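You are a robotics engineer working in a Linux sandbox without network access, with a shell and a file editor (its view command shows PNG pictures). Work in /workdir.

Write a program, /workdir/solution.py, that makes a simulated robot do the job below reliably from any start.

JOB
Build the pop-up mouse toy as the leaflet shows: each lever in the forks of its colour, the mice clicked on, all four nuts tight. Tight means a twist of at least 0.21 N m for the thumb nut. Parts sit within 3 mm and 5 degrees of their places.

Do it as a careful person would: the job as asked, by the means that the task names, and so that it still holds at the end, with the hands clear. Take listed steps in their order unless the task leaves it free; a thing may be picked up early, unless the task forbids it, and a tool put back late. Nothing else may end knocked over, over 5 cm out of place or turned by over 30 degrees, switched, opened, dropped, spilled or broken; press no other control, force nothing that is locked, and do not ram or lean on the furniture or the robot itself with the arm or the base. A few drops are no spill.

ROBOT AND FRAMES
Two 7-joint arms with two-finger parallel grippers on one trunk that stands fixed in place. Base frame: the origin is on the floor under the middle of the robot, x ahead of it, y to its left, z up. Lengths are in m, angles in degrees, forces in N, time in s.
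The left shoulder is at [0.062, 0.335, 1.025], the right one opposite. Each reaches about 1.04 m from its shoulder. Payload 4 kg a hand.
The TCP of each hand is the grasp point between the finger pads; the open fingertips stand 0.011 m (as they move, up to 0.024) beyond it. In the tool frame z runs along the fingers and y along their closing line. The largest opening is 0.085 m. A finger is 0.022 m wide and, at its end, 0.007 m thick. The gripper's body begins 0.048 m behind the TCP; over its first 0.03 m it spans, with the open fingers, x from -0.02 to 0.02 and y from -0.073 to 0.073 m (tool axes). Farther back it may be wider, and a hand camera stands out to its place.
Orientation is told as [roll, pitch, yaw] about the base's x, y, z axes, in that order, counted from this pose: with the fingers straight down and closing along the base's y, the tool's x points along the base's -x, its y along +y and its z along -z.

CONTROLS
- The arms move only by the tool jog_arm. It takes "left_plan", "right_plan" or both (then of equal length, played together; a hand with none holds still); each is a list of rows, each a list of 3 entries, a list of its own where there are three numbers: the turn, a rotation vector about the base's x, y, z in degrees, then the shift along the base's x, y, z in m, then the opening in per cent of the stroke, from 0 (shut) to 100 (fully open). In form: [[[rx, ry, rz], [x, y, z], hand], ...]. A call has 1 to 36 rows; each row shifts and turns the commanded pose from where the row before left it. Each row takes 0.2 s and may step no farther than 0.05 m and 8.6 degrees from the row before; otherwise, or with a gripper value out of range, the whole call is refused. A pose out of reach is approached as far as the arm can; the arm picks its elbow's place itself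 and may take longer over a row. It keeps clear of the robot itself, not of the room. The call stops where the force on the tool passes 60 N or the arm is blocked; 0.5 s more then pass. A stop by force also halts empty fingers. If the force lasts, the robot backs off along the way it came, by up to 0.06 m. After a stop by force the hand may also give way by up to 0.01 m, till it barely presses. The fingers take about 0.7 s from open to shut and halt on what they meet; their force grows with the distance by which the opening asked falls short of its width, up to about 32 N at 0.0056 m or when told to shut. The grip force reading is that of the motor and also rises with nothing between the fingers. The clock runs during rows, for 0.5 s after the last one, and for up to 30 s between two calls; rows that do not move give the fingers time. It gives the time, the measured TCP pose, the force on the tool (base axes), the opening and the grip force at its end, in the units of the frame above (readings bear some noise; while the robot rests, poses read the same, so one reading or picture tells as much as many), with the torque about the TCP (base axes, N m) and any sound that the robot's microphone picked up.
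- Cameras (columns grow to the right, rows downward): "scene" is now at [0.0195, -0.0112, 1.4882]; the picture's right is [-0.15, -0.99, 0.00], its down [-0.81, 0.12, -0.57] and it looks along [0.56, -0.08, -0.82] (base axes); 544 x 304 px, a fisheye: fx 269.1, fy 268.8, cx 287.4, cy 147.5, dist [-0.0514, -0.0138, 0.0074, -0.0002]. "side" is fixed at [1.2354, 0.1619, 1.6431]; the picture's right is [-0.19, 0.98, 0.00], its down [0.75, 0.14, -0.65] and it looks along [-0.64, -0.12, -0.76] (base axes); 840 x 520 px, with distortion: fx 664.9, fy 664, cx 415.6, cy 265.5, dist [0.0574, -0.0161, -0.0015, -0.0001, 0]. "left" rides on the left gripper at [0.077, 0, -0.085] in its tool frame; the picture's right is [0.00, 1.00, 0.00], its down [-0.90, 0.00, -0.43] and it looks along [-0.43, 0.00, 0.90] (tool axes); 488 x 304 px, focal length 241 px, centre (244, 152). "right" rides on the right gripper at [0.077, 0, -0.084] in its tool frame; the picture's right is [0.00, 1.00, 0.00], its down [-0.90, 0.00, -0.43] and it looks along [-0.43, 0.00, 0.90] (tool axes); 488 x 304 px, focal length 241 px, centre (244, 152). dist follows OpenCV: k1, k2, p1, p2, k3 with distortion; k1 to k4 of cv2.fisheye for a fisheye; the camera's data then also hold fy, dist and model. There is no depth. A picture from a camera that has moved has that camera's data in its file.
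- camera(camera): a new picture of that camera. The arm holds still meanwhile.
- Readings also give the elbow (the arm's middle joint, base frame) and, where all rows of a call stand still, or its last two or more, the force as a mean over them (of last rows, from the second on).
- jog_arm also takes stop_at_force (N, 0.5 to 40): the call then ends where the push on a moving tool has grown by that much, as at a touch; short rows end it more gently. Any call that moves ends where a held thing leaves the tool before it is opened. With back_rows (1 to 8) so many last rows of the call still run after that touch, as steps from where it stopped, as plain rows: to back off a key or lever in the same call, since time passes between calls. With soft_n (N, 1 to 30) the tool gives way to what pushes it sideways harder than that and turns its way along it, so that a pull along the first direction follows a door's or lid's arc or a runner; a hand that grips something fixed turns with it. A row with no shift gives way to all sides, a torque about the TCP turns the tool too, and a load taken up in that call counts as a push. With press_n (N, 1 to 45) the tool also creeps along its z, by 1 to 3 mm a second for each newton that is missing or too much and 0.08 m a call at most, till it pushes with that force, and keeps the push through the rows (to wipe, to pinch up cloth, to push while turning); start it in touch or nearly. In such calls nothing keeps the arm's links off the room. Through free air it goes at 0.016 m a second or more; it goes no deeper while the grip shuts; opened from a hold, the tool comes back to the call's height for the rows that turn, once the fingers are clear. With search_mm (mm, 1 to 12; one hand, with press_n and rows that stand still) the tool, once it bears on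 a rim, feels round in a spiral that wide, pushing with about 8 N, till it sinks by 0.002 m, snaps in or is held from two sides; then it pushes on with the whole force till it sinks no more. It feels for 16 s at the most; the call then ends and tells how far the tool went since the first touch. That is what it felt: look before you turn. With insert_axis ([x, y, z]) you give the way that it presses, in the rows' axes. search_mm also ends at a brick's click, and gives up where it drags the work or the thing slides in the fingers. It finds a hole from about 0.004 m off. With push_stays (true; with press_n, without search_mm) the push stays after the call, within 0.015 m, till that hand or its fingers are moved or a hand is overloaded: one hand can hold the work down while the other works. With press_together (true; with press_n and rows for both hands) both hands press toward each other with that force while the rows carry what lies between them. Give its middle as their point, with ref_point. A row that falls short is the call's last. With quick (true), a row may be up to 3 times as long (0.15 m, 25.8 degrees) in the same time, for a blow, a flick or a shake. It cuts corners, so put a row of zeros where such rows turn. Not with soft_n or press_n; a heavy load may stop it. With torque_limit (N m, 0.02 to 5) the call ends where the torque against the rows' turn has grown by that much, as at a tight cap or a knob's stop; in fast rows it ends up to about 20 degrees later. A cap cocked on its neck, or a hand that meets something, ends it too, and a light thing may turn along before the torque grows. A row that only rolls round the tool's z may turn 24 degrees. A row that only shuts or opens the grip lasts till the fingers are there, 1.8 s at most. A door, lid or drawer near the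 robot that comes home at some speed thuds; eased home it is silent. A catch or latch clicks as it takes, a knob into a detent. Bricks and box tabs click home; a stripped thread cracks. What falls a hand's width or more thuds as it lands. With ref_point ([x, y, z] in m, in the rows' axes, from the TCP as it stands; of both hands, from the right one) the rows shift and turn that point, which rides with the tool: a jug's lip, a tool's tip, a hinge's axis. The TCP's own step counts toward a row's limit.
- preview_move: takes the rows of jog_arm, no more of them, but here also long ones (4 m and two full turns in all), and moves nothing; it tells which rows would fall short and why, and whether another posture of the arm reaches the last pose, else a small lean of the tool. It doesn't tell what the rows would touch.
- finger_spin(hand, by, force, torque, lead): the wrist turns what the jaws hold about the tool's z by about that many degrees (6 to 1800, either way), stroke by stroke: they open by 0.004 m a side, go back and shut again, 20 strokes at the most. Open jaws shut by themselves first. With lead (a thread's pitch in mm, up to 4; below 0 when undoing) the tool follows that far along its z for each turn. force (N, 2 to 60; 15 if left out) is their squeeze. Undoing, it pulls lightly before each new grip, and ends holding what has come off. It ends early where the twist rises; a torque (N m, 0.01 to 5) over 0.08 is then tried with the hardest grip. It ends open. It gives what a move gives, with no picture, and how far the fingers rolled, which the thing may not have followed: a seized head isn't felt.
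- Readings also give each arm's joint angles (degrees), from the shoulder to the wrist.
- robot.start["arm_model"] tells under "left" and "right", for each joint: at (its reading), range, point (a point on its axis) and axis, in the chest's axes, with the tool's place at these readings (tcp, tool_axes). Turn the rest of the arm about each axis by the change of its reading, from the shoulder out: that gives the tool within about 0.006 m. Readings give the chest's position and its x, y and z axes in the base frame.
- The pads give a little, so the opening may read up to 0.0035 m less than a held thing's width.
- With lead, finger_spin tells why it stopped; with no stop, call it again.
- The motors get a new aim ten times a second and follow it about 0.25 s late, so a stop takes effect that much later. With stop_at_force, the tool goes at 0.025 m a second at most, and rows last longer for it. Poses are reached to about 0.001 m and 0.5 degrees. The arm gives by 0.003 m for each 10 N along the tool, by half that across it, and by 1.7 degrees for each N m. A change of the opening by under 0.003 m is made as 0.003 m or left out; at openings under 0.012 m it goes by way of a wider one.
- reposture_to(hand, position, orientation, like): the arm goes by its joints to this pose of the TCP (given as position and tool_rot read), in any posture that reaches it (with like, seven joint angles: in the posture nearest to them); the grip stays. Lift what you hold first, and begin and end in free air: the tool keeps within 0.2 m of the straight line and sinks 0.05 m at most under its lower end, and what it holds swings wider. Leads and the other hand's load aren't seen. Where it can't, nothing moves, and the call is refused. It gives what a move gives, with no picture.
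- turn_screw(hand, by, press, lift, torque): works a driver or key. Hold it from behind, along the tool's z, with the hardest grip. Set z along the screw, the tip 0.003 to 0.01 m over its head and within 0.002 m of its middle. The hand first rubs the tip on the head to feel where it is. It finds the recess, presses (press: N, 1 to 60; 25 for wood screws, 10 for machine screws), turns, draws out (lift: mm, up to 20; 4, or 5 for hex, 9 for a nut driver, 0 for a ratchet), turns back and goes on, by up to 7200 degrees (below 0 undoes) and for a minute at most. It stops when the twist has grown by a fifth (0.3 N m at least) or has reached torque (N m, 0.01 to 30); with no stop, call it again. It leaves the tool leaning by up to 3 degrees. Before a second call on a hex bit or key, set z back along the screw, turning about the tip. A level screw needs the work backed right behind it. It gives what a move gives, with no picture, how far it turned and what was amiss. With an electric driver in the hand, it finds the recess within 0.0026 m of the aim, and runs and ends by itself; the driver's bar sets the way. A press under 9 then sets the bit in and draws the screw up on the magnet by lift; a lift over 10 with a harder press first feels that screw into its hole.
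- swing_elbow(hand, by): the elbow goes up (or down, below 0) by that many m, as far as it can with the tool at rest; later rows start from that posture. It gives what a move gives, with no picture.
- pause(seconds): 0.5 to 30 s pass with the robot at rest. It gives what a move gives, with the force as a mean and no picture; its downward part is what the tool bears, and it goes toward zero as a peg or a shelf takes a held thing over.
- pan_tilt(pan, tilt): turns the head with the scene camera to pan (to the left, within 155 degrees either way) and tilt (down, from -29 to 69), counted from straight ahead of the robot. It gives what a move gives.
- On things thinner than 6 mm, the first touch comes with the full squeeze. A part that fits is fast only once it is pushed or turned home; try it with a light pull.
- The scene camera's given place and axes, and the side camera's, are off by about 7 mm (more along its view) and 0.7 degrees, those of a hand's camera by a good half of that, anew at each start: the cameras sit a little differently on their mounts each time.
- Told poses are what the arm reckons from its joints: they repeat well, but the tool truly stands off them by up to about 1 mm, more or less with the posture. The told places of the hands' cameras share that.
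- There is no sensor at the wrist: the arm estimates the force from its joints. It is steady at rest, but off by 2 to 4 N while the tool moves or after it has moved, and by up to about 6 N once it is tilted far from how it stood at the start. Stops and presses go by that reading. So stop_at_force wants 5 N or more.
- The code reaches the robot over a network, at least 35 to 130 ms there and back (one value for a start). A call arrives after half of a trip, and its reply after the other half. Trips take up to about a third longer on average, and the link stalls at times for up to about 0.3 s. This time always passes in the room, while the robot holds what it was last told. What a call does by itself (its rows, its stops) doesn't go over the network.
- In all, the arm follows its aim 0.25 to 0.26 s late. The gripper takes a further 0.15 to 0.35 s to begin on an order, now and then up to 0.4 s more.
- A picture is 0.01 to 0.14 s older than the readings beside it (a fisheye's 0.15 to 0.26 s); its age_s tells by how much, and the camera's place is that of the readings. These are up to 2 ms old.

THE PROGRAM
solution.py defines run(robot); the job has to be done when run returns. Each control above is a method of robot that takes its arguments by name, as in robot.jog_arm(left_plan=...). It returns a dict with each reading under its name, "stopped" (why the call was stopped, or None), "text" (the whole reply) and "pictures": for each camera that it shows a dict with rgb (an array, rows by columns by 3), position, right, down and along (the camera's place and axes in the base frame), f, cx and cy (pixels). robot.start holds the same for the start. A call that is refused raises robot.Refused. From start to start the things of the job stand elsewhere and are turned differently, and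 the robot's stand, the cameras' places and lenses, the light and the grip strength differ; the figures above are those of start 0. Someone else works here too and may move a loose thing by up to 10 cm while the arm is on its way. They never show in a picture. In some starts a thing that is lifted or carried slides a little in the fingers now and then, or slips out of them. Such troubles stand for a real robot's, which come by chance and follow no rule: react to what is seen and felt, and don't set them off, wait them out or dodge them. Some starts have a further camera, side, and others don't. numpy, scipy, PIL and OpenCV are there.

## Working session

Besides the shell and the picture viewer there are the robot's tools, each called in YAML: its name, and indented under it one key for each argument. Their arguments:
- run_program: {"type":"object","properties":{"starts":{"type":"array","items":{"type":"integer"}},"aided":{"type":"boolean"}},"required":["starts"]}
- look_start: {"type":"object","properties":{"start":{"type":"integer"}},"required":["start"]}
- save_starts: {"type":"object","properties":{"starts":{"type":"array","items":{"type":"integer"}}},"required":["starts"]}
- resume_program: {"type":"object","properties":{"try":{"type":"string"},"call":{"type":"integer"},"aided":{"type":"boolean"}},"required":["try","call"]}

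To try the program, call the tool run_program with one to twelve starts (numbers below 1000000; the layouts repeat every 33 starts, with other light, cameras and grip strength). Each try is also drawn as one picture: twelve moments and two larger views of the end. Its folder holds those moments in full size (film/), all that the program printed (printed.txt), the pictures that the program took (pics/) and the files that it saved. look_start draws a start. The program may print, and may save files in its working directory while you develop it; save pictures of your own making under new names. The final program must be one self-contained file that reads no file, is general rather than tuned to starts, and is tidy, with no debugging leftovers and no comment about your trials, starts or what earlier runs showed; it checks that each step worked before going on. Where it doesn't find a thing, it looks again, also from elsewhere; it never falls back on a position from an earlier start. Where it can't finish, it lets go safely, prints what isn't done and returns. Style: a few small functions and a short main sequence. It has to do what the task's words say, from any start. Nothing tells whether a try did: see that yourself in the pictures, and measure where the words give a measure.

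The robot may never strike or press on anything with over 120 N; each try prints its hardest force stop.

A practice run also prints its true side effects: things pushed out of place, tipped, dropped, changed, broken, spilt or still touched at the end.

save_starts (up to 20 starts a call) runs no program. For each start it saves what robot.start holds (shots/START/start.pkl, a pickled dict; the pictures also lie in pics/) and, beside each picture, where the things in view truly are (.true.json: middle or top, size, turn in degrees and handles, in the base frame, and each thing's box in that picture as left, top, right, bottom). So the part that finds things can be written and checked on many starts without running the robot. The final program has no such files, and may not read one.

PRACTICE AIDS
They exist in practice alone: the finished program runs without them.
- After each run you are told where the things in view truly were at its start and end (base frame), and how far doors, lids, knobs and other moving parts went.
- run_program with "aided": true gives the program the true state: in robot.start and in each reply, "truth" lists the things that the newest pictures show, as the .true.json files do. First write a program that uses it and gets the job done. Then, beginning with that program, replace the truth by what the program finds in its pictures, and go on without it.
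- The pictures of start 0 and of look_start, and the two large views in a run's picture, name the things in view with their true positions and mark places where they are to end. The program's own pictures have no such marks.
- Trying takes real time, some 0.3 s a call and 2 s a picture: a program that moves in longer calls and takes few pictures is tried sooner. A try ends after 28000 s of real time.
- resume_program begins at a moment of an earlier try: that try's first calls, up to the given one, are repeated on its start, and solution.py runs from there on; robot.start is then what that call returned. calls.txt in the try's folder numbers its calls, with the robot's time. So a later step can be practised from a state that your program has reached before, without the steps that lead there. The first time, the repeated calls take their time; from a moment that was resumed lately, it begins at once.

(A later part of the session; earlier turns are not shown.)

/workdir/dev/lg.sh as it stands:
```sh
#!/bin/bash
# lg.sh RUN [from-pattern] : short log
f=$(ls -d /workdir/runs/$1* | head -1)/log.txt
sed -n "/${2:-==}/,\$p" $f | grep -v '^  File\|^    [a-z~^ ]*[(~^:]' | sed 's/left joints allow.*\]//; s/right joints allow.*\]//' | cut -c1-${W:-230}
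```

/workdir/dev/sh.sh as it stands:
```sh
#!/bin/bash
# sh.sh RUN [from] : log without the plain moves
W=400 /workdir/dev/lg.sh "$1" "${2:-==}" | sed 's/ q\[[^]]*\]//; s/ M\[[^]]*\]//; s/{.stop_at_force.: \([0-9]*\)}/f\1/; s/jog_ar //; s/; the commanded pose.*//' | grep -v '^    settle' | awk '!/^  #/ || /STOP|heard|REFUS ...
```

View /workdir/runs/017_start137/film.png

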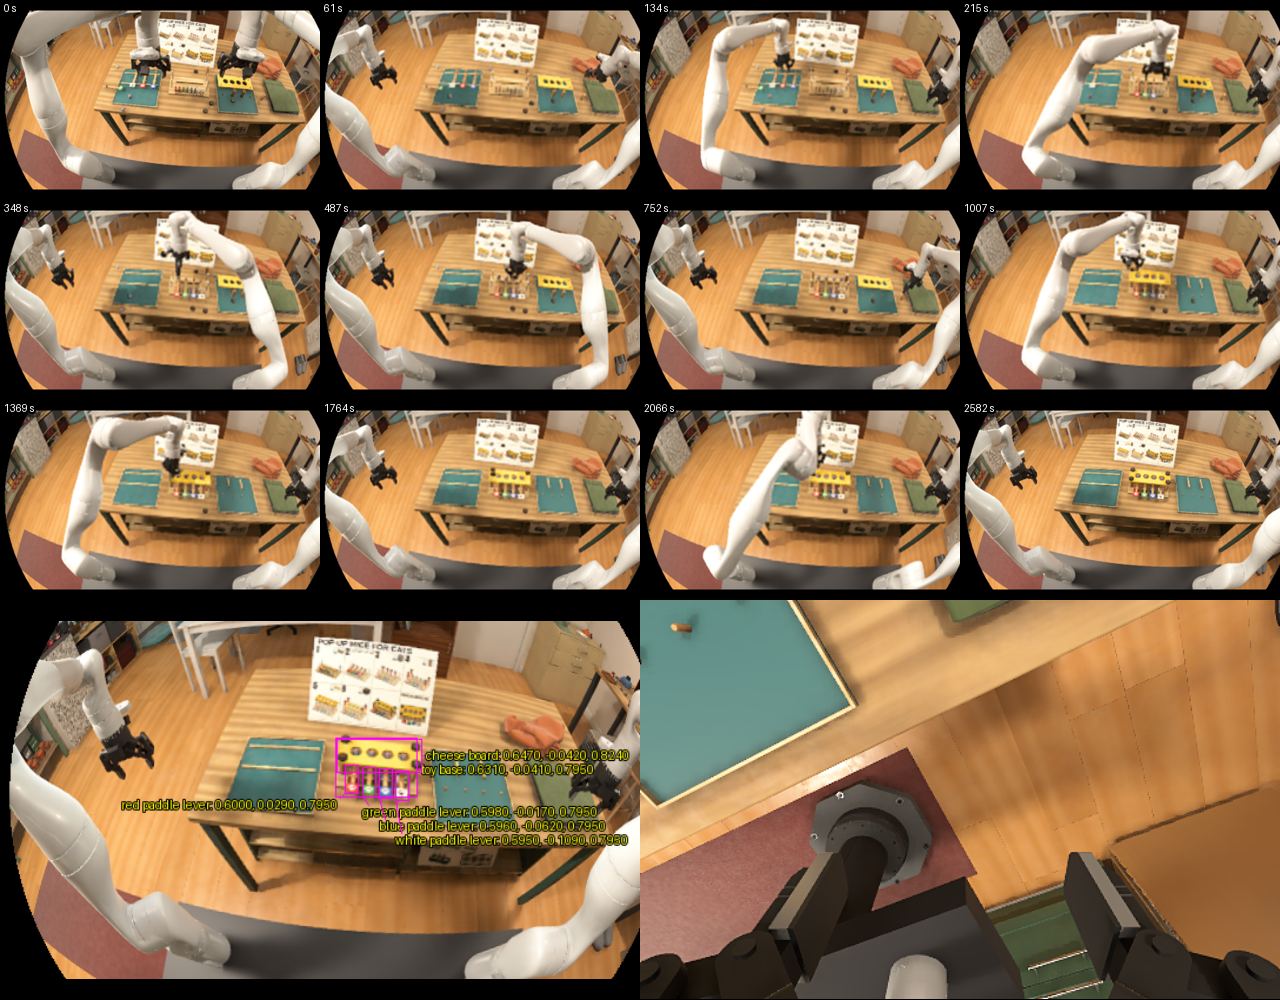

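```bash
cd /workdir && W=170 dev/sh.sh 017_start137 | grep -v '^- \|^over' | head -150
```

```text
== survey
survey 79s leaflet 0.58 [840.8 23.7 754.0 0.1 0.1 -5.4]; lever tray 0.73 [610.3 265.0 748.6 -0.0 0.0 0.1]; spacer tray 0.65 [609.2 -345.1 749.0 0.1 0.0 -0.1]; base 0.00 [
== make_room (state at call 44, t72)
plan 0.4s nut right w29 pick [520.3 -174.2 778.5 178.6 0.0 -25.4] lean 1 put [476.0 -68.0 777.2 180.0 0.0 30.0] lean 0 final True
see_part nut [520.1 -174.5 757.6 -0.1 -0.0 64.6] d[0.0 0.2 -1.3][1.2 -0.7 0.0] err[-27.9 136.5 -4.4] yaw-86.4 tilt 0.1/0
plan 0.8s nut right w29 pick [520.1 -174.4 777.2 -180.0 -0.1 -25.4] lean 0 put [476.0 -68.0 777.2 180.0 0.0 30.0] lean 0 final True
== red lever (state at call 54, t123)
plan 0.3s red lever left w12 pick [703.3 232.8 789.9 180.0 0.1 0.1] lean 0 put [647.0 24.5 804.9 -179.9 0.2 -0.5] lean 0 final True
see_part red lever [645.0 233.0 769.1 -0.0 -0.2 -0.0] d[-0.3 0.3 0.2][0.6 -0.2 -0.1] err[-0.0 0.0 0.2] yaw-0.0 tilt 0.2/0
plan 0.4s red lever left w12 pick [703.0 233.0 790.3 180.0 -0.2 -0.0] lean 0 put [647.0 24.5 804.9 -179.9 0.2 -0.5] lean 0 final True
see_held [588.2 25.2 865.6 -0.1 1.4 -0.4] d[-0.7 0.2 0.7][-0.0 1.3 0.0] score 0.72 err[-0.5 0.2 1.3] yaw-0.4 tilt 1.4/0
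see_base [631.3 -43.8 749.4 0.1 0.0 -0.4] d[0.0 0.4 -0.5][0.1 -0.1 0.1] err[0.3 0.1 -0.6] yaw-0.4 tilt 0.1/0
see_held [588.2 25.7 809.3 0.2 0.1 -0.5] d[0.0 0.0 -0.3][-0.0 0.1 -0.2] score 0.70 err[-0.7 0.6 0.3] yaw-0.5 tilt 0.3/1
see_base [631.5 -44.2 749.7 0.0 -0.1 -0.3] d[0.3 -0.4 0.4][-0.1 -0.2 0.1] err[0.4 -0.2 -0.3] yaw-0.3 tilt 0.1/0
see_base [631.4 -44.0 749.7 0.1 -0.1 -0.4] d[-0.1 0.2 -0.0][0.1 0.0 -0.1] err[0.3 -0.1 -0.3] yaw-0.4 tilt 0.2/0
misfit red lever [-0.5 -0.9 -1.0 0.3 0.3 0.1] across 1.1 up -1.0 turn 0.4 fast False err[-0.7 0.2 -1.2] yaw-0.3 tilt 0.4/0
see_mounted red lever [0.2 -1.0 -0.0 0.0 -0.0 0.1] err[0.0 0.2 -0.2] yaw-0.3 tilt 0.2/0
inspect red lever True
== green lever (state at call 72, t154)
plan 0.3s green lever left w12 pick [582.7 451.9 780.8 180.0 7.9 80.6] lean 8 put [628.5 -21.1 804.8 -179.9 -0.1 -0.4] lean 0 final True
see_part green lever [575.4 408.9 765.0 0.1 8.0 80.6] d[-0.4 -1.1 -0.4][0.1 0.9 -0.2] err[0.1 -0.8 -0.3] yaw-0.4 tilt 8.0/8
plan 0.4s green lever left w12 pick [582.4 450.8 780.3 -180.0 8.0 80.6] lean 8 put [628.5 -21.1 804.8 -179.9 -0.1 -0.4] lean 0 final True
see_held [588.1 -20.8 864.0 -0.5 -1.0 0.4] d[0.3 -0.2 -0.6][-0.6 -0.6 0.5] score 0.65 err[-1.0 -0.7 -0.8] yaw0.4 tilt 1.1/1
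see_base [631.5 -44.0 749.7 0.1 -0.1 -0.4] d[0.1 -0.0 -0.0][-0.0 -0.0 0.0] err[0.4 -0.1 -0.3] yaw-0.4 tilt 0.2/0
see_held [589.5 -21.0 809.3 -0.1 -0.4 -0.5] d[-0.1 -0.4 -0.2][-0.1 -0.0 0.0] score 0.65 err[-0.6 -0.0 -0.6] yaw0.5 tilt 0.5/0
see_base [631.3 -44.3 749.3 0.0 -0.1 -0.4] d[-0.1 -0.2 -0.4][-0.0 -0.0 0.0] err[0.2 -0.3 -0.7] yaw-0.4 tilt 0.1/0
see_base [631.5 -44.0 749.6 0.2 -0.0 -0.4] d[0.1 0.3 0.3][0.2 0.1 0.0] err[0.4 -0.2 -0.4] yaw-0.4 tilt 0.2/0
misfit green lever [0.3 0.2 0.2 -0.2 -0.4 -0.5] across 0.4 up 0.2 turn 0.6 fast False err[-0.2 0.3 -0.1] yaw0.2 tilt 0.4/0
see_mounted green lever [0.2 0.3 -0.0 0.0 -0.0 -0.4] err[-0.2 0.3 -0.3] yaw0.2 tilt 0.2/0
inspect green lever True
== blue lever (state at call 89, t186)
plan 0.2s blue lever left w12 pick [675.4 169.1 789.7 180.0 0.3 0.0] lean 0 put [618.3 -67.1 804.5 -179.8 -0.0 -0.4] lean 0 final True
see_part blue lever [644.3 169.3 768.3 0.3 0.1 0.1] d[-1.0 0.2 -0.5][0.2 -0.2 0.1] err[-0.7 0.2 -0.7] yaw0.1 tilt 0.3/0
plan 0.2s blue lever left w12 pick [674.4 169.3 789.3 180.0 0.1 0.1] lean 0 put [618.3 -67.1 804.5 -179.8 -0.0 -0.4] lean 0 final True
see_held [588.9 -67.1 865.7 0.1 -0.4 -0.1] d[0.5 -0.0 0.6][-0.2 -0.1 0.3] score 0.69 err[-0.2 -0.1 -0.2] yaw-0.1 tilt 0.4/1
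see_base [631.4 -44.2 749.7 -0.0 -0.1 -0.3] d[-0.1 -0.2 0.1][-0.2 -0.0 0.0] err[0.3 -0.2 -0.3] yaw-0.3 tilt 0.1/0
see_held [588.2 -66.5 809.8 0.3 -0.1 -0.2] d[0.4 -0.0 0.3][0.0 -0.2 -0.2] score 0.68 err[0.2 0.4 -0.2] yaw-0.2 tilt 0.3/0
see_base [631.3 -44.0 749.3 -0.0 -0.1 -0.4] d[-0.1 0.2 -0.4][-0.0 -0.0 -0.0] err[0.2 0.0 -0.7] yaw-0.4 tilt 0.1/0
see_base [631.3 -44.0 749.8 -0.1 -0.1 -0.4] d[-0.1 -0.0 0.5][-0.1 0.0 -0.0] err[0.2 0.1 -0.2] yaw-0.4 tilt 0.1/0
misfit blue lever [-0.7 -0.2 -1.4 0.3 0.8 0.2] across 0.7 up -1.4 turn 0.9 fast False err[-1.5 0.1 -1.8] yaw-0.2 tilt 0.8/0
see_mounted blue lever [0.2 -0.3 -0.0 0.0 -0.0 0.1] err[-0.7 0.1 -0.2] yaw-0.2 tilt 0.1/0
inspect blue lever True
== white lever (state at call 106, t215)
plan 0.3s white lever left w12 pick [706.6 296.8 791.0 180.0 -10.3 -0.0] lean 10 put [649.3 -113.0 805.7 179.9 -10.1 -0.4] lean 10 final True
see_part white lever [644.7 297.1 768.2 -0.2 0.0 -0.1] d[-0.5 0.3 -0.6][0.1 0.4 -0.0] err[-0.2 0.1 -0.8] yaw-0.1 tilt 0.2/0
plan 0.3s white lever left w12 pick [706.3 297.0 790.0 180.0 -10.0 -0.1] lean 10 put [649.3 -113.0 805.7 179.9 -10.1 -0.4] lean 10 final True
see_held [586.5 -112.5 865.6 -0.1 -0.3 -0.5] d[-1.0 0.1 -0.0][0.1 -0.1 -0.0] score 0.63 err[-0.6 0.4 -1.3] yaw-0.5 tilt 0.3/0
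see_base [631.1 -44.3 749.3 -0.0 -0.0 -0.4] d[-0.1 -0.3 -0.5][0.1 0.0 0.0] err[0.1 -0.3 -0.7] yaw-0.4 tilt 0.0/0
see_held [587.5 -112.3 795.6 -0.1 -6.8 -0.6] d[0.3 0.2 -12.7][-0.2 -6.5 -0.1] score 0.61 err[-2.8 0.6 -12.4] yaw-0.6 tilt 6.8/0
see_base [631.3 -43.9 750.3 0.2 -0.1 -0.4] d[0.1 0.4 1.0][0.2 -0.1 -0.1] err[0.2 -0.1 0.3] yaw-0.4 tilt 0.2/0
see_base [631.3 -44.3 749.5 -0.2 -0.1 -0.4] d[0.1 -0.4 -0.8][-0.3 0.0 0.0] err[0.3 -0.2 -0.5] yaw-0.4 tilt 0.2/0
misfit white lever [-1.7 0.0 -2.2 0.3 0.8 0.7] across 1.7 up -2.2 turn 1.1 fast False err[-1.7 0.1 -2.6] yaw0.4 tilt 0.7/0
see_mounted white lever [-0.2 0.0 -0.0 0.0 -0.0 0.7] err[-0.4 0.2 -0.3] yaw0.4 tilt 0.2/0
inspect white lever True
== mouse on the red lever (state at call 123, t248)
plan 1.2s mouse left w22 pick [763.8 85.6 780.1 180.0 -10.0 -5.5] lean 10 put [510.0 233.0 786.7 180.0 -10.0 -5.5] lean 10 final False
see_part mouse [760.4 85.4 761.7 -90.2 -0.0 -96.1] d[0.1 -0.5 1.1][-6.7 3.5 -0.7] err[1.0 -0.0 0.6] yaw105.9 tilt 90.2/90
plan 1.5s mouse left w22 pick [764.0 85.1 780.8 180.0 -10.0 -6.1] lean 10 put [510.0 233.1 786.7 180.0 -10.0 -6.1] lean 10 final False
plan 1.2s mouse left w22 pick [529.3 231.0 782.9 180.0 40.0 -6.1] lean 40 put [509.6 -416.9 780.5 180.0 -40.0 -60.0] lean 40 final True
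see_part mouse [510.0 230.4 768.8 -103.8 15.6 -96.5] d[3.4 -3.0 3.0][-72.7 25.6 5.0] err[1.3 0.7 0.7] yaw-133.5 tilt 103.3/103
plan 0.9s mouse left w22 pick [532.7 229.3 781.9 180.0 40.0 -2.7] lean 40 put [509.6 -416.9 780.5 180.0 -40.0 -60.0] lean 40 final True
plan 1.0s mouse right w22 pick [513.0 -426.3 782.2 180.0 -10.0 -30.0] lean 10 put [650.9 22.2 827.5 179.8 -10.0 29.8] lean 10 final True
see_part mouse [512.6 -422.6 755.1 -0.0 0.0 -137.4] d[-3.4 5.4 -0.0][0.0 0.0 -77.4] err[-0.4 0.4 0.7] yaw-1.4 tilt 0.0/0
plan 0.9s mouse right w22 pick [512.6 -422.7 781.6 -180.0 0.0 -47.4] lean 0 put [653.9 23.9 826.9 179.9 0.2 89.7] lean 0 final True
see_held [653.9 23.8 860.3 0.3 -0.2 0.4] d[-0.0 -0.3 0.5][0.3 -0.1 0.7] score 0.68 err[-0.1 -0.3 0.9] yaw-1.6 tilt 0.4/0
see_base [630.9 -44.0 750.3 0.1 0.2 -0.4] d[-0.4 0.3 0.8][0.2 0.3 -0.0] err[0.1 -0.1 0.3] yaw-0.4 tilt 0.3/0
see_mounted red lever [0.4 -1.0 -0.0 -0.0 -0.0 -0.0] err[0.0 0.1 0.6] yaw-0.4 tilt 0.3/0
see_held [653.8 23.3 822.9 0.5 0.4 -0.2] d[0.1 0.3 -0.1][0.4 0.0 -0.2] score 0.68 err[-0.1 -0.9 0.6] yaw-1.2 tilt 0.7/1
see_base [630.8 -43.9 750.2 0.0 0.2 -0.5] d[-0.1 0.2 -0.1][-0.1 -0.0 -0.1] err[-0.0 0.1 0.2] yaw-0.5 tilt 0.2/0
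see_mounted red lever [0.4 -1.1 -0.0 0.0 -0.0 0.2] err[-0.0 0.3 0.4] yaw-0.3 tilt 0.2/0
  #156 t336 r 12 f6 p[654.2 24.5 833.0] r[-0.5 -0.7 -90.8] F[-0.2 -1.4 -0.8] g22.1 STOP row 12 (right hand) touch 
  #163 t342 r 1  p[653.9 24.5 828.5] r[-0.2 -0.7 -90.7] F[-1.3 -0.8 8.8] g22.1  heard: snap
see_base [630.9 -44.0 750.1 0.0 0.3 -0.5] d[0.1 -0.1 -0.2][-0.0 0.0 -0.1] err[0.1 -0.0 0.1] yaw-0.5 tilt 0.3/0
misfit mouse on the red lever [0.3 -1.1 -0.4 0.1 -0.1 1.4] across 0.3 up -0.4 turn 1.3 fast True err[0.0 -1.4 -0.8] yaw-0.1 tilt 0.2/1
see_mounted mouse on the red lever [0.2 -1.0 -0.0 -0.0 -0.0 1.5] err[0.0 -1.2 -0.4] yaw-0.1 tilt 0.3/1
inspect mouse on the red lever True
== mouse on the green lever (state at call 168, t348)
plan 0.5s mouse left w22 pick [516.8 296.5 782.7 179.0 -10.0 15.3] lean 10 put [650.3 -22.3 828.1 -179.9 -9.8 14.0] lean 10 final True
see_part mouse [519.8 296.9 755.1 0.0 -0.0 -0.2] d[-0.4 -0.0 -0.5][1.0 0.2 -0.4] err[-0.2 -0.1 0.7] yaw-0.2 tilt 0.0/0
plan 0.7s mouse left w22 pick [516.5 296.0 782.2 -180.0 -10.0 14.8] lean 10 put [650.3 -22.3 828.1 -179.9 -9.8 14.0] lean 10 final True
see_held [653.3 -20.9 860.1 0.1 -0.0 -0.4] d[-0.3 -0.0 -0.3][0.0 -0.2 0.4] score 0.55 err[-0.7 0.1 0.7] yaw0.6 tilt 0.1/0
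see_base [631.4 -44.2 749.8 0.1 -0.0 -0.5] d[0.5 -0.2 -0.3][0.1 -0.3 0.1] err[0.4 -0.3 -0.2] yaw-0.5 tilt 0.1/0
see_mounted green lever [0.2 0.5 0.0 -0.0 0.0 -0.4] err[-0.2 0.4 -0.2] yaw0.1 tilt 0.1/0
see_held [653.9 -21.4 823.2 0.3 -0.4 -0.5] d[0.4 0.1 0.0][0.1 -0.5 0.3] score 0.52 err[-0.2 -0.5 -0.1] yaw0.5 tilt 0.5/1
see_base [631.4 -44.1 749.6 0.0 -0.0 -0.4] d[0.1 0.1 -0.2][-0.0 0.0 0.1] err[0.4 -0.1 -0.4] yaw-0.4 tilt 0.0/0
see_mounted green lever [0.0 0.4 0.0 -0.0 0.0 -0.5] err[-0.4 0.4 -0.4] yaw0.1 tilt 0.0/0
  #181 t381 l 12 f6 p[651.0 -22.7 834.8] r[0.2 9.6 -166.7] F[-1.2 -1.3 0.3] g21.3 STOP row 10 (left hand) touch 
  #190 t389 l 1  p[650.7 -22.4 827.6] r[0.1 9.5 -166.6] F[-0.6 -1.7 12.1] g21.3  heard: snap
see_base [631.5 -44.3 750.0 0.1 -0.0 -0.4] d[0.1 -0.2 0.4][0.0 0.0 -0.0] err[0.5 -0.3 -0.0] yaw-0.4 tilt 0.1/0
misfit mouse on the green lever [-0.7 0.1 0.3 0.2 1.9 -6.2] across 0.8 up 0.3 turn 6.1 fast True err[-0.6 -0.5 -0.1] yaw-0.6 tilt 2.0/2
inspect mouse on the green lever False
misfit mouse on the green lever [-0.7 0.1 0.3 0.2 1.9 -6.2] across 0.8 up 0.3 turn 6.1 fast True err[-0.6 -0.5 -0.1] yaw-0.6 tilt 2.0/2
plan 0.0s mouse right w22 pick [653.9 -21.7 827.8 179.8 2.0 -21.6] lean 2 put [653.7 -21.7 827.5 -179.9 0.0 -15.9] lean 0 final True
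see_part mouse [652.7 -21.4 802.3 -2.4 2.3 -7.0] d[-0.3 0.1 1.0][-2.6 0.7 -0.3] err[-0.7 0.1 1.0] yaw-1.0 tilt 3.3/2
plan 0.0s mouse right w22 pick [653.9 -20.4 828.8 177.6 2.3 -7.0] lean 3 put [653.7 -21.7 827.5 -179.9 -0.0 -0.9] lean 0 final True
see_base [631.3 -44.2 750.5 0.2 -0.0 -0.6] d[-0.2 0.1 0.5][0.1 -0.0 -0.2] err[0.3 -0.3 0.5] yaw-0.6 tilt 0.2/0
misfit mouse on the green lever [-0.4 0.5 0.1 -0.3 -0.5 -0.3] across 0.8 up 0.1 turn 0.6 fast True err[-1.0 -0.1 0.3] yaw0.1 tilt 0.5/1
see_mounted mouse on the green lever [-0.6 0.6 0.0 -0.0 -0.0 -0.3] err[-1.1 -0.1 0.2] yaw0.1 tilt 0.2/1
inspect mouse on the green lever True
== mouse on the blue lever (state at call 207, t420)
plan 1.1s mouse left w22 pick [442.2 308.9 775.5 180.0 40.0 -51.5] lean 40 put [509.6 -416.9 780.5 180.0 -40.0 -60.0] lean 40 final True
see_part mouse [428.3 326.0 763.3 133.8 70.8 81.6] d[0.3 -0.8 1.6][0.3 6.7 1.9] err[0.8 -1.3 0.2] yaw135.6 tilt 103.2/103
plan 1.8s mouse left w22 pick [442.7 308.5 776.4 180.0 40.0 -50.5] lean 40 put [509.6 -416.9 780.5 180.0 -40.0 -60.0] lean 40 final True
plan 0.9s mouse right w22 pick [516.0 -428.0 781.6 180.0 0.0 -30.0] lean 0 put [653.3 -67.8 827.9 -179.9 -0.1 29.5] lean 0 final True
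see_part mouse [513.1 -422.4 755.1 -0.0 0.0 -44.6] d[-2.9 5.6 0.0][0.0 0.0 15.4] err[-0.9 -0.4 0.7] yaw-0.6 tilt 0.0/0
plan 1.0s mouse right w22 pick [513.1 -422.4 781.6 180.0 0.0 -29.6] lean 0 put [653.3 -67.8 827.9 -179.8 -0.1 14.5] lean 0 final True
see_held [652.2 -67.5 860.3 -0.1 -0.3 0.2] d[-0.4 -0.2 0.2][-0.0 -0.3 0.5] score 0.59 err[-0.8 -0.5 0.9] yaw0.2 tilt 0.3/0
see_base [631.1 -44.1 750.3 0.0 0.1 -0.6] d[-0.3 0.1 -0.2][-0.1 0.1 0.0] err[0.1 -0.1 0.3] yaw-0.6 tilt 0.1/0
see_mounted blue lever [0.2 -0.2 0.0 -0.0 0.0 -0.0] err[-0.9 -0.0 0.3] yaw-0.6 tilt 0.1/0
see_held [653.5 -67.8 823.8 -0.2 -0.2 -0.2] d[-0.1 -0.0 -0.1][-0.0 -0.2 0.1] score 0.54 err[-1.5 -0.7 0.4] yaw0.8 tilt 0.2/0
see_base [631.1 -44.2 750.0 -0.0 0.1 -0.5] d[0.1 -0.1 -0.3][-0.1 0.1 0.0] err[0.2 -0.2 0.0] yaw-0.5 tilt 0.1/0
see_mounted blue lever [0.0 -0.2 0.0 0.0 0.0 -0.1] err[-1.0 -0.1 0.1] yaw-0.6 tilt 0.1/0
  #231 t487 r 12 f6 p[653.1 -67.3 833.4] r[0.0 -0.4 -166.3] F[0.1 -0.5 0.9] g21.3 STOP row 11 (right hand) touch 
  #239 t494 r 1  p[653.6 -67.5 827.9] r[0.0 -0.4 -166.5] F[1.9 -0.8 12.5] g21.3  heard: snap
see_base [631.4 -44.2 750.1 0.1 -0.0 -0.6] d[0.3 0.0 0.1][0.1 -0.1 -0.0] err[-0.6 -0.3 0.1] yaw-0.6 tilt 0.1/0
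misfit mouse on the blue lever [-0.7 0.2 0.0 -0.5 2.3 -5.4] across 0.9 up 0.0 turn 5.8 fast True err[-1.0 -0.3 -0.2] yaw0.0 tilt 2.4/3
inspect mouse on the blue lever False
misfit mouse on the blue lever [-0.7 0.2 0.0 -0.5 2.3 -5.4] across 0.9 up 0.0 turn 5.8 fast True err[-1.0 -0.3 -0.2] yaw0.0 tilt 2.4/3
plan 0.0s mouse right w22 pick [653.6 -67.3 827.6 -179.8 2.3 9.1] lean 2 put [653.2 -67.9 827.6 -179.9 -0.1 14.3] lean 0 final True
see_part mouse [652.4 -67.2 802.0 -0.3 2.7 -7.3] d[-0.1 0.1 0.9][0.2 0.4 -1.4] err[-1.0 -0.2 0.6] yaw-1.3 tilt 2.7/3
plan 0.0s mouse right w22 pick [653.7 -67.2 828.5 -179.6 2.7 7.7] lean 3 put [653.2 -67.9 827.6 -179.9 -0.1 14.3] lean 0 final True
see_base [631.4 -44.1 750.3 0.1 0.0 -0.5] d[-0.0 0.1 0.2][-0.0 0.0 0.0] err[-0.6 -0.1 0.3] yaw-0.5 tilt 0.1/0
misfit mouse on the blue lever [-0.5 -0.7 0.1 -0.9 -0.1 -2.7] across 0.6 up 0.1 turn 2.8 fast True err[-1.4 -0.8 -0.0] yaw-0.3 tilt 0.8/1
see_mounted mouse on the blue lever [-0.6 -0.5 0.0 -0.0 -0.0 -2.7] err[-1.4 -0.9 -0.1] yaw-0.2 tilt 0.1/1
inspect mouse on the blue lever True
== mouse on the white lever (state at call 255, t517)
plan 1.1s mouse left w22 pick [763.8 447.2 777.4 180.0 -30.0 71.1] lean 30 put [523.7 349.3 778.9 180.0 50.0 60.0] lean 50 final True
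see_part mouse [770.9 466.7 765.3 -100.8 11.0 159.4] d[0.4 -0.2 3.5][-0.2 0.7 0.5] err[0.7 -0.1 2.7] yaw-132.6 tilt 100.6/103
plan 1.2s mouse left w22 pick [763.7 445.1 778.8 -180.0 -40.0 71.5] lean 40 put [571.1 301.6 780.5 180.0 40.0 -30.0] lean 40 final True
plan 0.7s mouse left w22 pick [560.0 304.5 782.2 180.0 -10.0 90.0] lean 10 put [650.8 -109.5 828.3 -180.0 -9.9 -59.8] lean 10 final True
see_part mouse [561.9 303.8 753.4 0.2 4.2 73.4] d[1.9 -4.2 -1.7][-4.3 -1.5 -76.6] err[-0.8 -2.2 -1.0] yaw-0.6 tilt 4.2/0
plan 0.8s mouse left w22 pick [559.5 304.0 780.6 177.1 -6.9 28.8] lean 7 put [650.1 -110.1 828.3 -180.0 -9.9 -44.8] lean 10 final True
see_part mouse [562.4 306.2 755.1 -0.0 -0.0 74.8] d[0.5 2.4 1.7][4.0 -1.3 1.4] err[-0.6 -0.8 0.7] yaw0.8 tilt 0.0/0
plan 0.7s mouse left w22 pick [559.4 304.5 782.2 180.0 -10.0 29.8] lean 10 put [650.1 -110.1 828.3 -180.0 -9.9 -44.8] lean 10 final True
see_held [653.1 -112.0 860.7 -0.1 -0.2 -0.7] d[-0.1 0.3 0.6][-0.1 -0.0 -0.8] score 0.62 err[-0.9 1.0 0.4] yaw0.3 tilt 0.2/0
see_base [631.4 -43.9 749.8 0.0 -0.2 -0.4] d[0.0 0.1 -0.5][-0.1 -0.2 0.2] err[-0.8 0.1 -0.2] yaw-0.4 tilt 0.2/0
see_mounted white lever [-0.0 0.4 -0.0 -0.0 0.0 0.5] err[-0.2 0.7 -0.3] yaw0.2 tilt 0.2/0
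see_held [652.9 -112.4 822.9 0.2 -0.1 -0.5] d[0.2 -0.4 -0.2][0.1 -0.0 -0.4] score 0.63 err[-0.1 0.5 0.6] yaw0.5 tilt 0.2/0
see_base [631.4 -44.1 749.9 -0.0 0.0 -0.5] d[-0.0 -0.2 0.1][-0.0 0.2 -0.1] err[-0.6 -0.1 -0.1] yaw-0.5 tilt 0.0/0
see_mounted white lever [-0.2 0.1 -0.0 0.0 0.0 0.8] err[-0.3 0.4 0.0] yaw0.3 tilt 0.0/0
  #280 t581 l 12 f6 p[650.1 -110.2 835.1] r[-0.1 9.9 136.6] F[-2.5 -0.1 1.0] g22.1 STOP row 9 (left hand) touch 
  #290 t590 l 1  p[650.3 -109.8 827.2] r[0.3 9.9 136.5] F[0.0 -1.2 12.1] g22.1  heard: snap
see_base [631.4 -44.1 750.0 0.0 0.0 -0.4] d[0.0 0.0 0.0][0.0 -0.0 0.1] err[-0.6 -0.1 -0.0] yaw-0.4 tilt 0.0/0
misfit mouse on the white lever [-0.1 1.0 0.1 -1.4 0.3 0.4] across 0.1 up 0.1 turn 1.5 fast True err[-0.1 0.0 0.7] yaw-0.0 tilt 1.4/0
see_mounted mouse on the white lever [-0.1 1.3 0.0 -0.0 0.0 0.7] err[-0.2 -0.0 0.6] yaw0.3 tilt 0.0/0
inspect mouse on the white lever True
== rear left spacer (state at call 295, t596)
plan 1.1s spacer right w20 pick [762.4 -159.4 807.7 -179.6 -9.7 -26.2] lean 10 put [679.1 57.8 821.7 -180.0 -10.0 29.6] lean 10 final True
see_part spacer [765.3 -160.2 778.1 -0.0 0.0 -2.7] d[-0.1 0.5 0.1][-0.5 -0.1 -6.6] err[-0.7 -0.2 0.1] yaw143.3 tilt 0.1/0
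plan 0.9s spacer right w20 pick [762.4 -158.3 807.7 180.0 -10.0 -32.7] lean 10 put [679.1 57.8 821.7 -180.0 -10.0 29.6] lean 10 final True
```

```bash
cd /workdir && W=175 dev/sh.sh 017_start137 'rear left spacer' | grep -v '^- \|^see_held\|^see_mounted\|^see_base\|^plan\|^see_part' | head -150
```

```text
== rear left spacer (state at call 295, t596)
over spacer [0.2 0.1 56.5]
over spacer [0.4 0.1 -0.8]
misfit rear left spacer [-2.2 -0.5 -3.1 2.9 2.9 56.9] across 2.2 up -3.1 turn 4.1 fast False err[-2.8 -0.9 -2.3] yaw140.3 tilt 4.0/0
inspect rear left spacer False
misfit rear left spacer [-2.2 -0.5 -3.1 2.9 2.9 56.9] across 2.2 up -3.1 turn 4.1 fast False err[-2.8 -0.9 -2.3] yaw140.3 tilt 4.0/0
over spacer [0.2 -0.4 -2.2]
misfit rear left spacer [-1.1 0.2 -2.4 -0.3 0.4 58.5] across 1.1 up -2.4 turn 0.5 fast False err[-0.5 -0.3 -2.3] yaw141.1 tilt 0.4/0
inspect rear left spacer True
== rear right spacer (state at call 325, t664)
  #336 t692 r 19 f6 p[681.0 -148.3 885.0] r[0.1 0.6 -165.9] F[-0.5 -0.6 -2.6] g18.5 STOP row 19 (right hand) touch 
over spacer [0.1 0.1 62.5]
  #338 t694 r 27 f7 p[681.2 -148.5 884.9] r[-0.5 0.7 -165.4] F[-0.4 0.2 -2.1] g18.5 STOP row 4 (right hand) touch 
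over spacer [0.3 -0.1 62.4]
over spacer [0.2 -0.1 -0.5]
misfit rear right spacer [-2.0 -0.0 -4.4 0.3 -1.2 38.8] across 2.0 up -4.4 turn 1.2 fast False err[-2.2 -0.3 -4.0] yaw1.4 tilt 1.4/0
inspect rear right spacer True
== front left spacer (state at call 345, t706)
over spacer [0.5 -0.2 55.5]
over spacer [-0.2 0.2 0.0]
misfit front left spacer [0.3 0.7 0.5 -0.6 0.5 44.2] across 0.7 up 0.5 turn 0.8 fast False err[-0.8 -0.3 1.1] yaw-8.2 tilt 0.8/0
inspect front left spacer True
== front right spacer (state at call 362, t745)
over spacer [-0.2 -0.3 55.5]
over spacer [-0.3 0.2 -0.6]
misfit front right spacer [-0.5 0.3 -1.9 0.3 0.4 -2.8] across 0.5 up -1.9 turn 0.5 fast False err[-1.3 -0.8 -1.8] yaw123.8 tilt 0.6/0
inspect front right spacer True
== cheese board (state at call 379, t782)
over board [0.2 -0.5 -0.1]
misfit cheese board [0.0 -0.4 -0.4 0.2 -0.2 -179.8] across 0.4 up -0.4 turn 0.3 fast False err[-0.4 -0.8 0.1] yaw179.9 tilt 0.2/0
inspect cheese board True
== rear left nut (state at call 394, t810)
  #415 t873 l 15 f6 p[683.6 59.0 865.9] r[-0.1 -1.6 149.6] F[0.0 0.4 0.6] g28.1 STOP row 9 (left hand) touch 
over nut [0.1 -0.2 10.7]
  #417 t876 l 15 f6 p[684.7 59.2 867.1] r[-0.1 -1.6 149.6] F[-0.7 -0.7 2.4] g28.1 STOP row 7 (left hand) touch 
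over nut [1.2 -0.0 11.9]
  #419 t879 l 15 f6 p[684.3 60.5 867.2] r[-0.1 -1.6 149.6] F[-1.1 -1.1 2.2] g28.1 STOP row 7 (left hand) touch 
over nut [0.8 1.3 12.0]
  #421 t883 l 15 f6 p[682.4 60.8 862.8] r[0.0 -1.6 149.2] F[-0.7 -1.3 1.3] g28.1 STOP row 11 (left hand) touch 
over nut [-1.1 1.6 7.6]
  #422 t946 finger l  {'by': 1800, 'lead': np.float64(1.25), 'torque': 0.3} p[683.0 61.0 859.8] r[1.4 0.8 -10.9] F[-1.9 -1.3 -0.4] g42.1  fingers rolled: 880.0 | strokes: 6
over nut [0.3 0.5 4.6]
  #423 t1007 finger l  {'by': 1800, 'lead': np.float64(1.25), 'torque': 0.3} p[684.6 62.1 858.1] r[0.8 0.3 -11.1] F[-1.1 -1.0 -0.7] g42.1  fingers rolled: 720.0 | strokes: 5
over nut [1.9 1.6 2.9]
  #424 t1070 finger l  {'by': 1800, 'lead': np.float64(1.25), 'torque': 0.3} p[684.5 62.6 856.4] r[-0.8 -0.8 130.4] F[-1.6 0.1 -1.0] g42.1 STOP the twist at the wrist rose to 
misfit rear left nut [-0.6 0.3 -0.5 -1.8 -0.7 26.8] across 0.7 up -0.5 turn 2.0 fast True err[0.5 -0.5 0.6] yaw-178.6 tilt 1.7/0
inspect rear left nut True
== rear right nut (state at call 428, t1075)
  #439 t1106 r 15 f6 p[684.1 -144.5 866.8] r[-0.1 -2.0 -165.0] F[-1.7 -1.3 1.0] g28.9 STOP row 10 (right hand) touch 
over nut [0.3 -0.0 10.6]
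  #440 t1170 finger r  {'by': 1800, 'lead': np.float64(1.25), 'torque': 0.3} p[681.0 -145.4 863.8] r[0.7 2.0 24.8] F[0.2 -0.1 -0.1] g43.9  fingers rolled: 890.0 | strokes: 6
over nut [-2.8 -0.9 7.6]
  #441 t1230 finger r  {'by': 1800, 'lead': np.float64(1.25), 'torque': 0.3} p[681.2 -146.6 862.2] r[0.5 2.1 24.7] F[-0.6 -0.7 0.2] g43.9  fingers rolled: 720.0 | strokes: 5
over nut [-2.6 -2.1 6.0]
  #442 t1291 finger r  {'by': 1800, 'lead': np.float64(1.25), 'torque': 0.3} p[680.9 -147.4 860.6] r[0.4 2.3 24.3] F[-0.4 -1.2 -0.2] g43.7  fingers rolled: 720.0 | strokes: 5
over nut [-2.9 -2.9 4.4]
  #443 t1313 finger r  {'by': 1800, 'lead': np.float64(1.25), 'torque': 0.3} p[681.0 -147.4 860.6] r[-0.4 -1.7 -162.4] F[-1.9 -1.0 -1.6] g43.7 STOP the twist at the wrist rose
misfit rear right nut [0.7 0.3 1.8 19.5 2.3 99.9] across 0.7 up 1.8 turn 19.7 fast True err[0.5 -0.1 2.4] yaw89.7 tilt 19.7/0
inspect rear right nut True
== front left nut (state at call 447, t1317)
  #458 t1346 l 15 f6 p[617.3 60.5 867.2] r[-0.4 -0.7 148.6] F[-0.5 0.0 1.4] g28.9 STOP row 9 (left hand) touch 
over nut [0.3 -0.7 10.6]
  #459 t1368 finger l  {'by': 1800, 'lead': np.float64(1.25), 'torque': 0.3} p[617.7 60.5 864.1] r[0.0 -0.7 148.2] F[-0.9 -0.5 0.2] g0.0 STOP the grip shut on nothing fingers 
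!! inspect: Mishap the front left nut is not to be seen in its place
!! build: Mishap the front left nut is not to be seen in its place
== survey
!! survey: Mishap the base or a tray is not to be seen
== survey
!! survey: Mishap the base or a tray is not to be seen
== survey
!! survey: Mishap the base or a tray is not to be seen
== survey
!! survey: Mishap the base or a tray is not to be seen
== survey
!! survey: Mishap the base or a tray is not to be seen
== survey
survey 69s leaflet 0.60 [838.1 2.9 755.0 -0.4 -0.3 -5.5]; lever tray 0.80 [610.0 264.9 748.4 -0.0 0.0 0.0]; spacer tray 0.73 [609.1 -344.8 747.7 -0.1 0.3 -0.1]; base 0.00 [631
== make_room (state at call 727, t1922)
!! plan: Mishap no way to move the nut
!! approach: Mishap no way to move the nut
!! make_room: Mishap no way to move the nut
== survey
survey 77s leaflet 0.68 [837.5 2.1 754.7 0.1 -0.0 -5.4]; lever tray 0.81 [610.0 265.0 748.5 0.0 -0.1 0.1]; spacer tray 0.76 [608.4 -345.5 748.7 0.2 0.1 -0.1]; base 0.00 [631.9
== make_room (state at call 771, t2023)
== front left nut (state at call 781, t2080)
  #791 t2103 l 15 f6 p[614.5 62.7 862.7] r[0.0 6.8 148.4] F[-0.7 -1.3 0.5] g28.9 STOP row 11 (left hand) touch 
over nut [-0.2 -0.0 7.8]
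  #792 t2166 finger l  {'by': 1800, 'lead': np.float64(1.25), 'torque': 0.3} p[614.2 64.5 868.7] r[3.7 5.8 -171.6] F[-0.9 -0.5 -1.2] g15.6 STOP the grip shut on nothing finger
misfit front left nut [-0.5 0.7 0.7 3.6 9.3 34.0] across 0.8 up 0.7 turn 10.0 fast False err[-67.6 2.0 3.0] yaw-172.8 tilt 9.6/0
inspect front left nut False
misfit front left nut [-0.5 0.7 0.7 3.6 9.3 34.0] across 0.8 up 0.7 turn 10.0 fast False err[-67.6 2.0 3.0] yaw-172.8 tilt 9.6/0
  #803 t2249 finger l  {'by': 1800, 'lead': np.float64(1.25), 'torque': 0.3} p[618.0 63.5 853.6] r[-0.2 1.5 5.6] F[0.1 -1.2 -1.4] g42.1  fingers rolled: 910.0 | strokes: 6
over nut [0.2 0.4 -3.2]
misfit front left nut [-1.3 0.1 0.5 4.2 16.3 -158.1] across 1.3 up 0.5 turn 16.8 fast False err[-68.7 1.4 0.7] yaw-4.6 tilt 16.6/0
inspect front left nut False
misfit front left nut [-1.3 0.1 0.5 4.2 16.3 -158.1] across 1.3 up 0.5 turn 16.8 fast False err[-68.7 1.4 0.7] yaw-4.6 tilt 16.6/0
  #818 t2347 finger l  {'by': 1800, 'lead': np.float64(1.25), 'torque': 0.3} p[617.5 63.7 852.5] r[-0.4 -1.6 -147.6] F[0.3 -1.0 -0.9] g43.2 STOP the twist at the wrist rose to
misfit front left nut [0.4 -0.3 -3.8 -1.2 1.7 -56.6] across 0.5 up -3.8 turn 2.1 fast True err[-68.0 2.3 -2.5] yaw96.8 tilt 1.8/0
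inspect front left nut True
== front right nut (state at call 822, t2352)
  #833 t2380 r 15 f6 p[610.5 -144.6 862.9] r[-0.2 -0.3 -152.0] F[-1.4 -1.0 0.9] g28.1 STOP row 12 (right hand) touch 
over nut [0.1 0.1 6.8]
  #834 t2444 finger r  {'by': 1800, 'lead': np.float64(1.25), 'torque': 0.3} p[609.4 -144.8 861.0] r[1.0 0.0 7.9] F[-0.1 0.0 -0.1] g42.1  fingers rolled: 920.0 | strokes: 6
over nut [-1.0 -0.1 4.9]
  #835 t2504 finger r  {'by': 1800, 'lead': np.float64(1.25), 'torque': 0.3} p[608.9 -144.4 859.1] r[0.1 -0.4 7.7] F[0.0 0.5 -1.5] g42.1  fingers rolled: 720.0 | strokes: 5
over nut [-1.5 0.3 3.0]
  #836 t2558 finger r  {'by': 1800, 'lead': np.float64(1.25), 'torque': 0.3} p[608.5 -144.8 859.1] r[-0.7 -0.2 75.7] F[0.1 -0.7 0.0] g42.1 STOP the twist at the wrist rose to 
misfit front right nut [-0.2 -0.6 1.5 -3.0 0.7 -11.7] across 0.7 up 1.5 turn 3.1 fast True err[-68.4 2.1 2.0] yaw-22.3 tilt 2.9/0
inspect front right nut True
END t2582 calls 846 pics 225 cpu 1896
```

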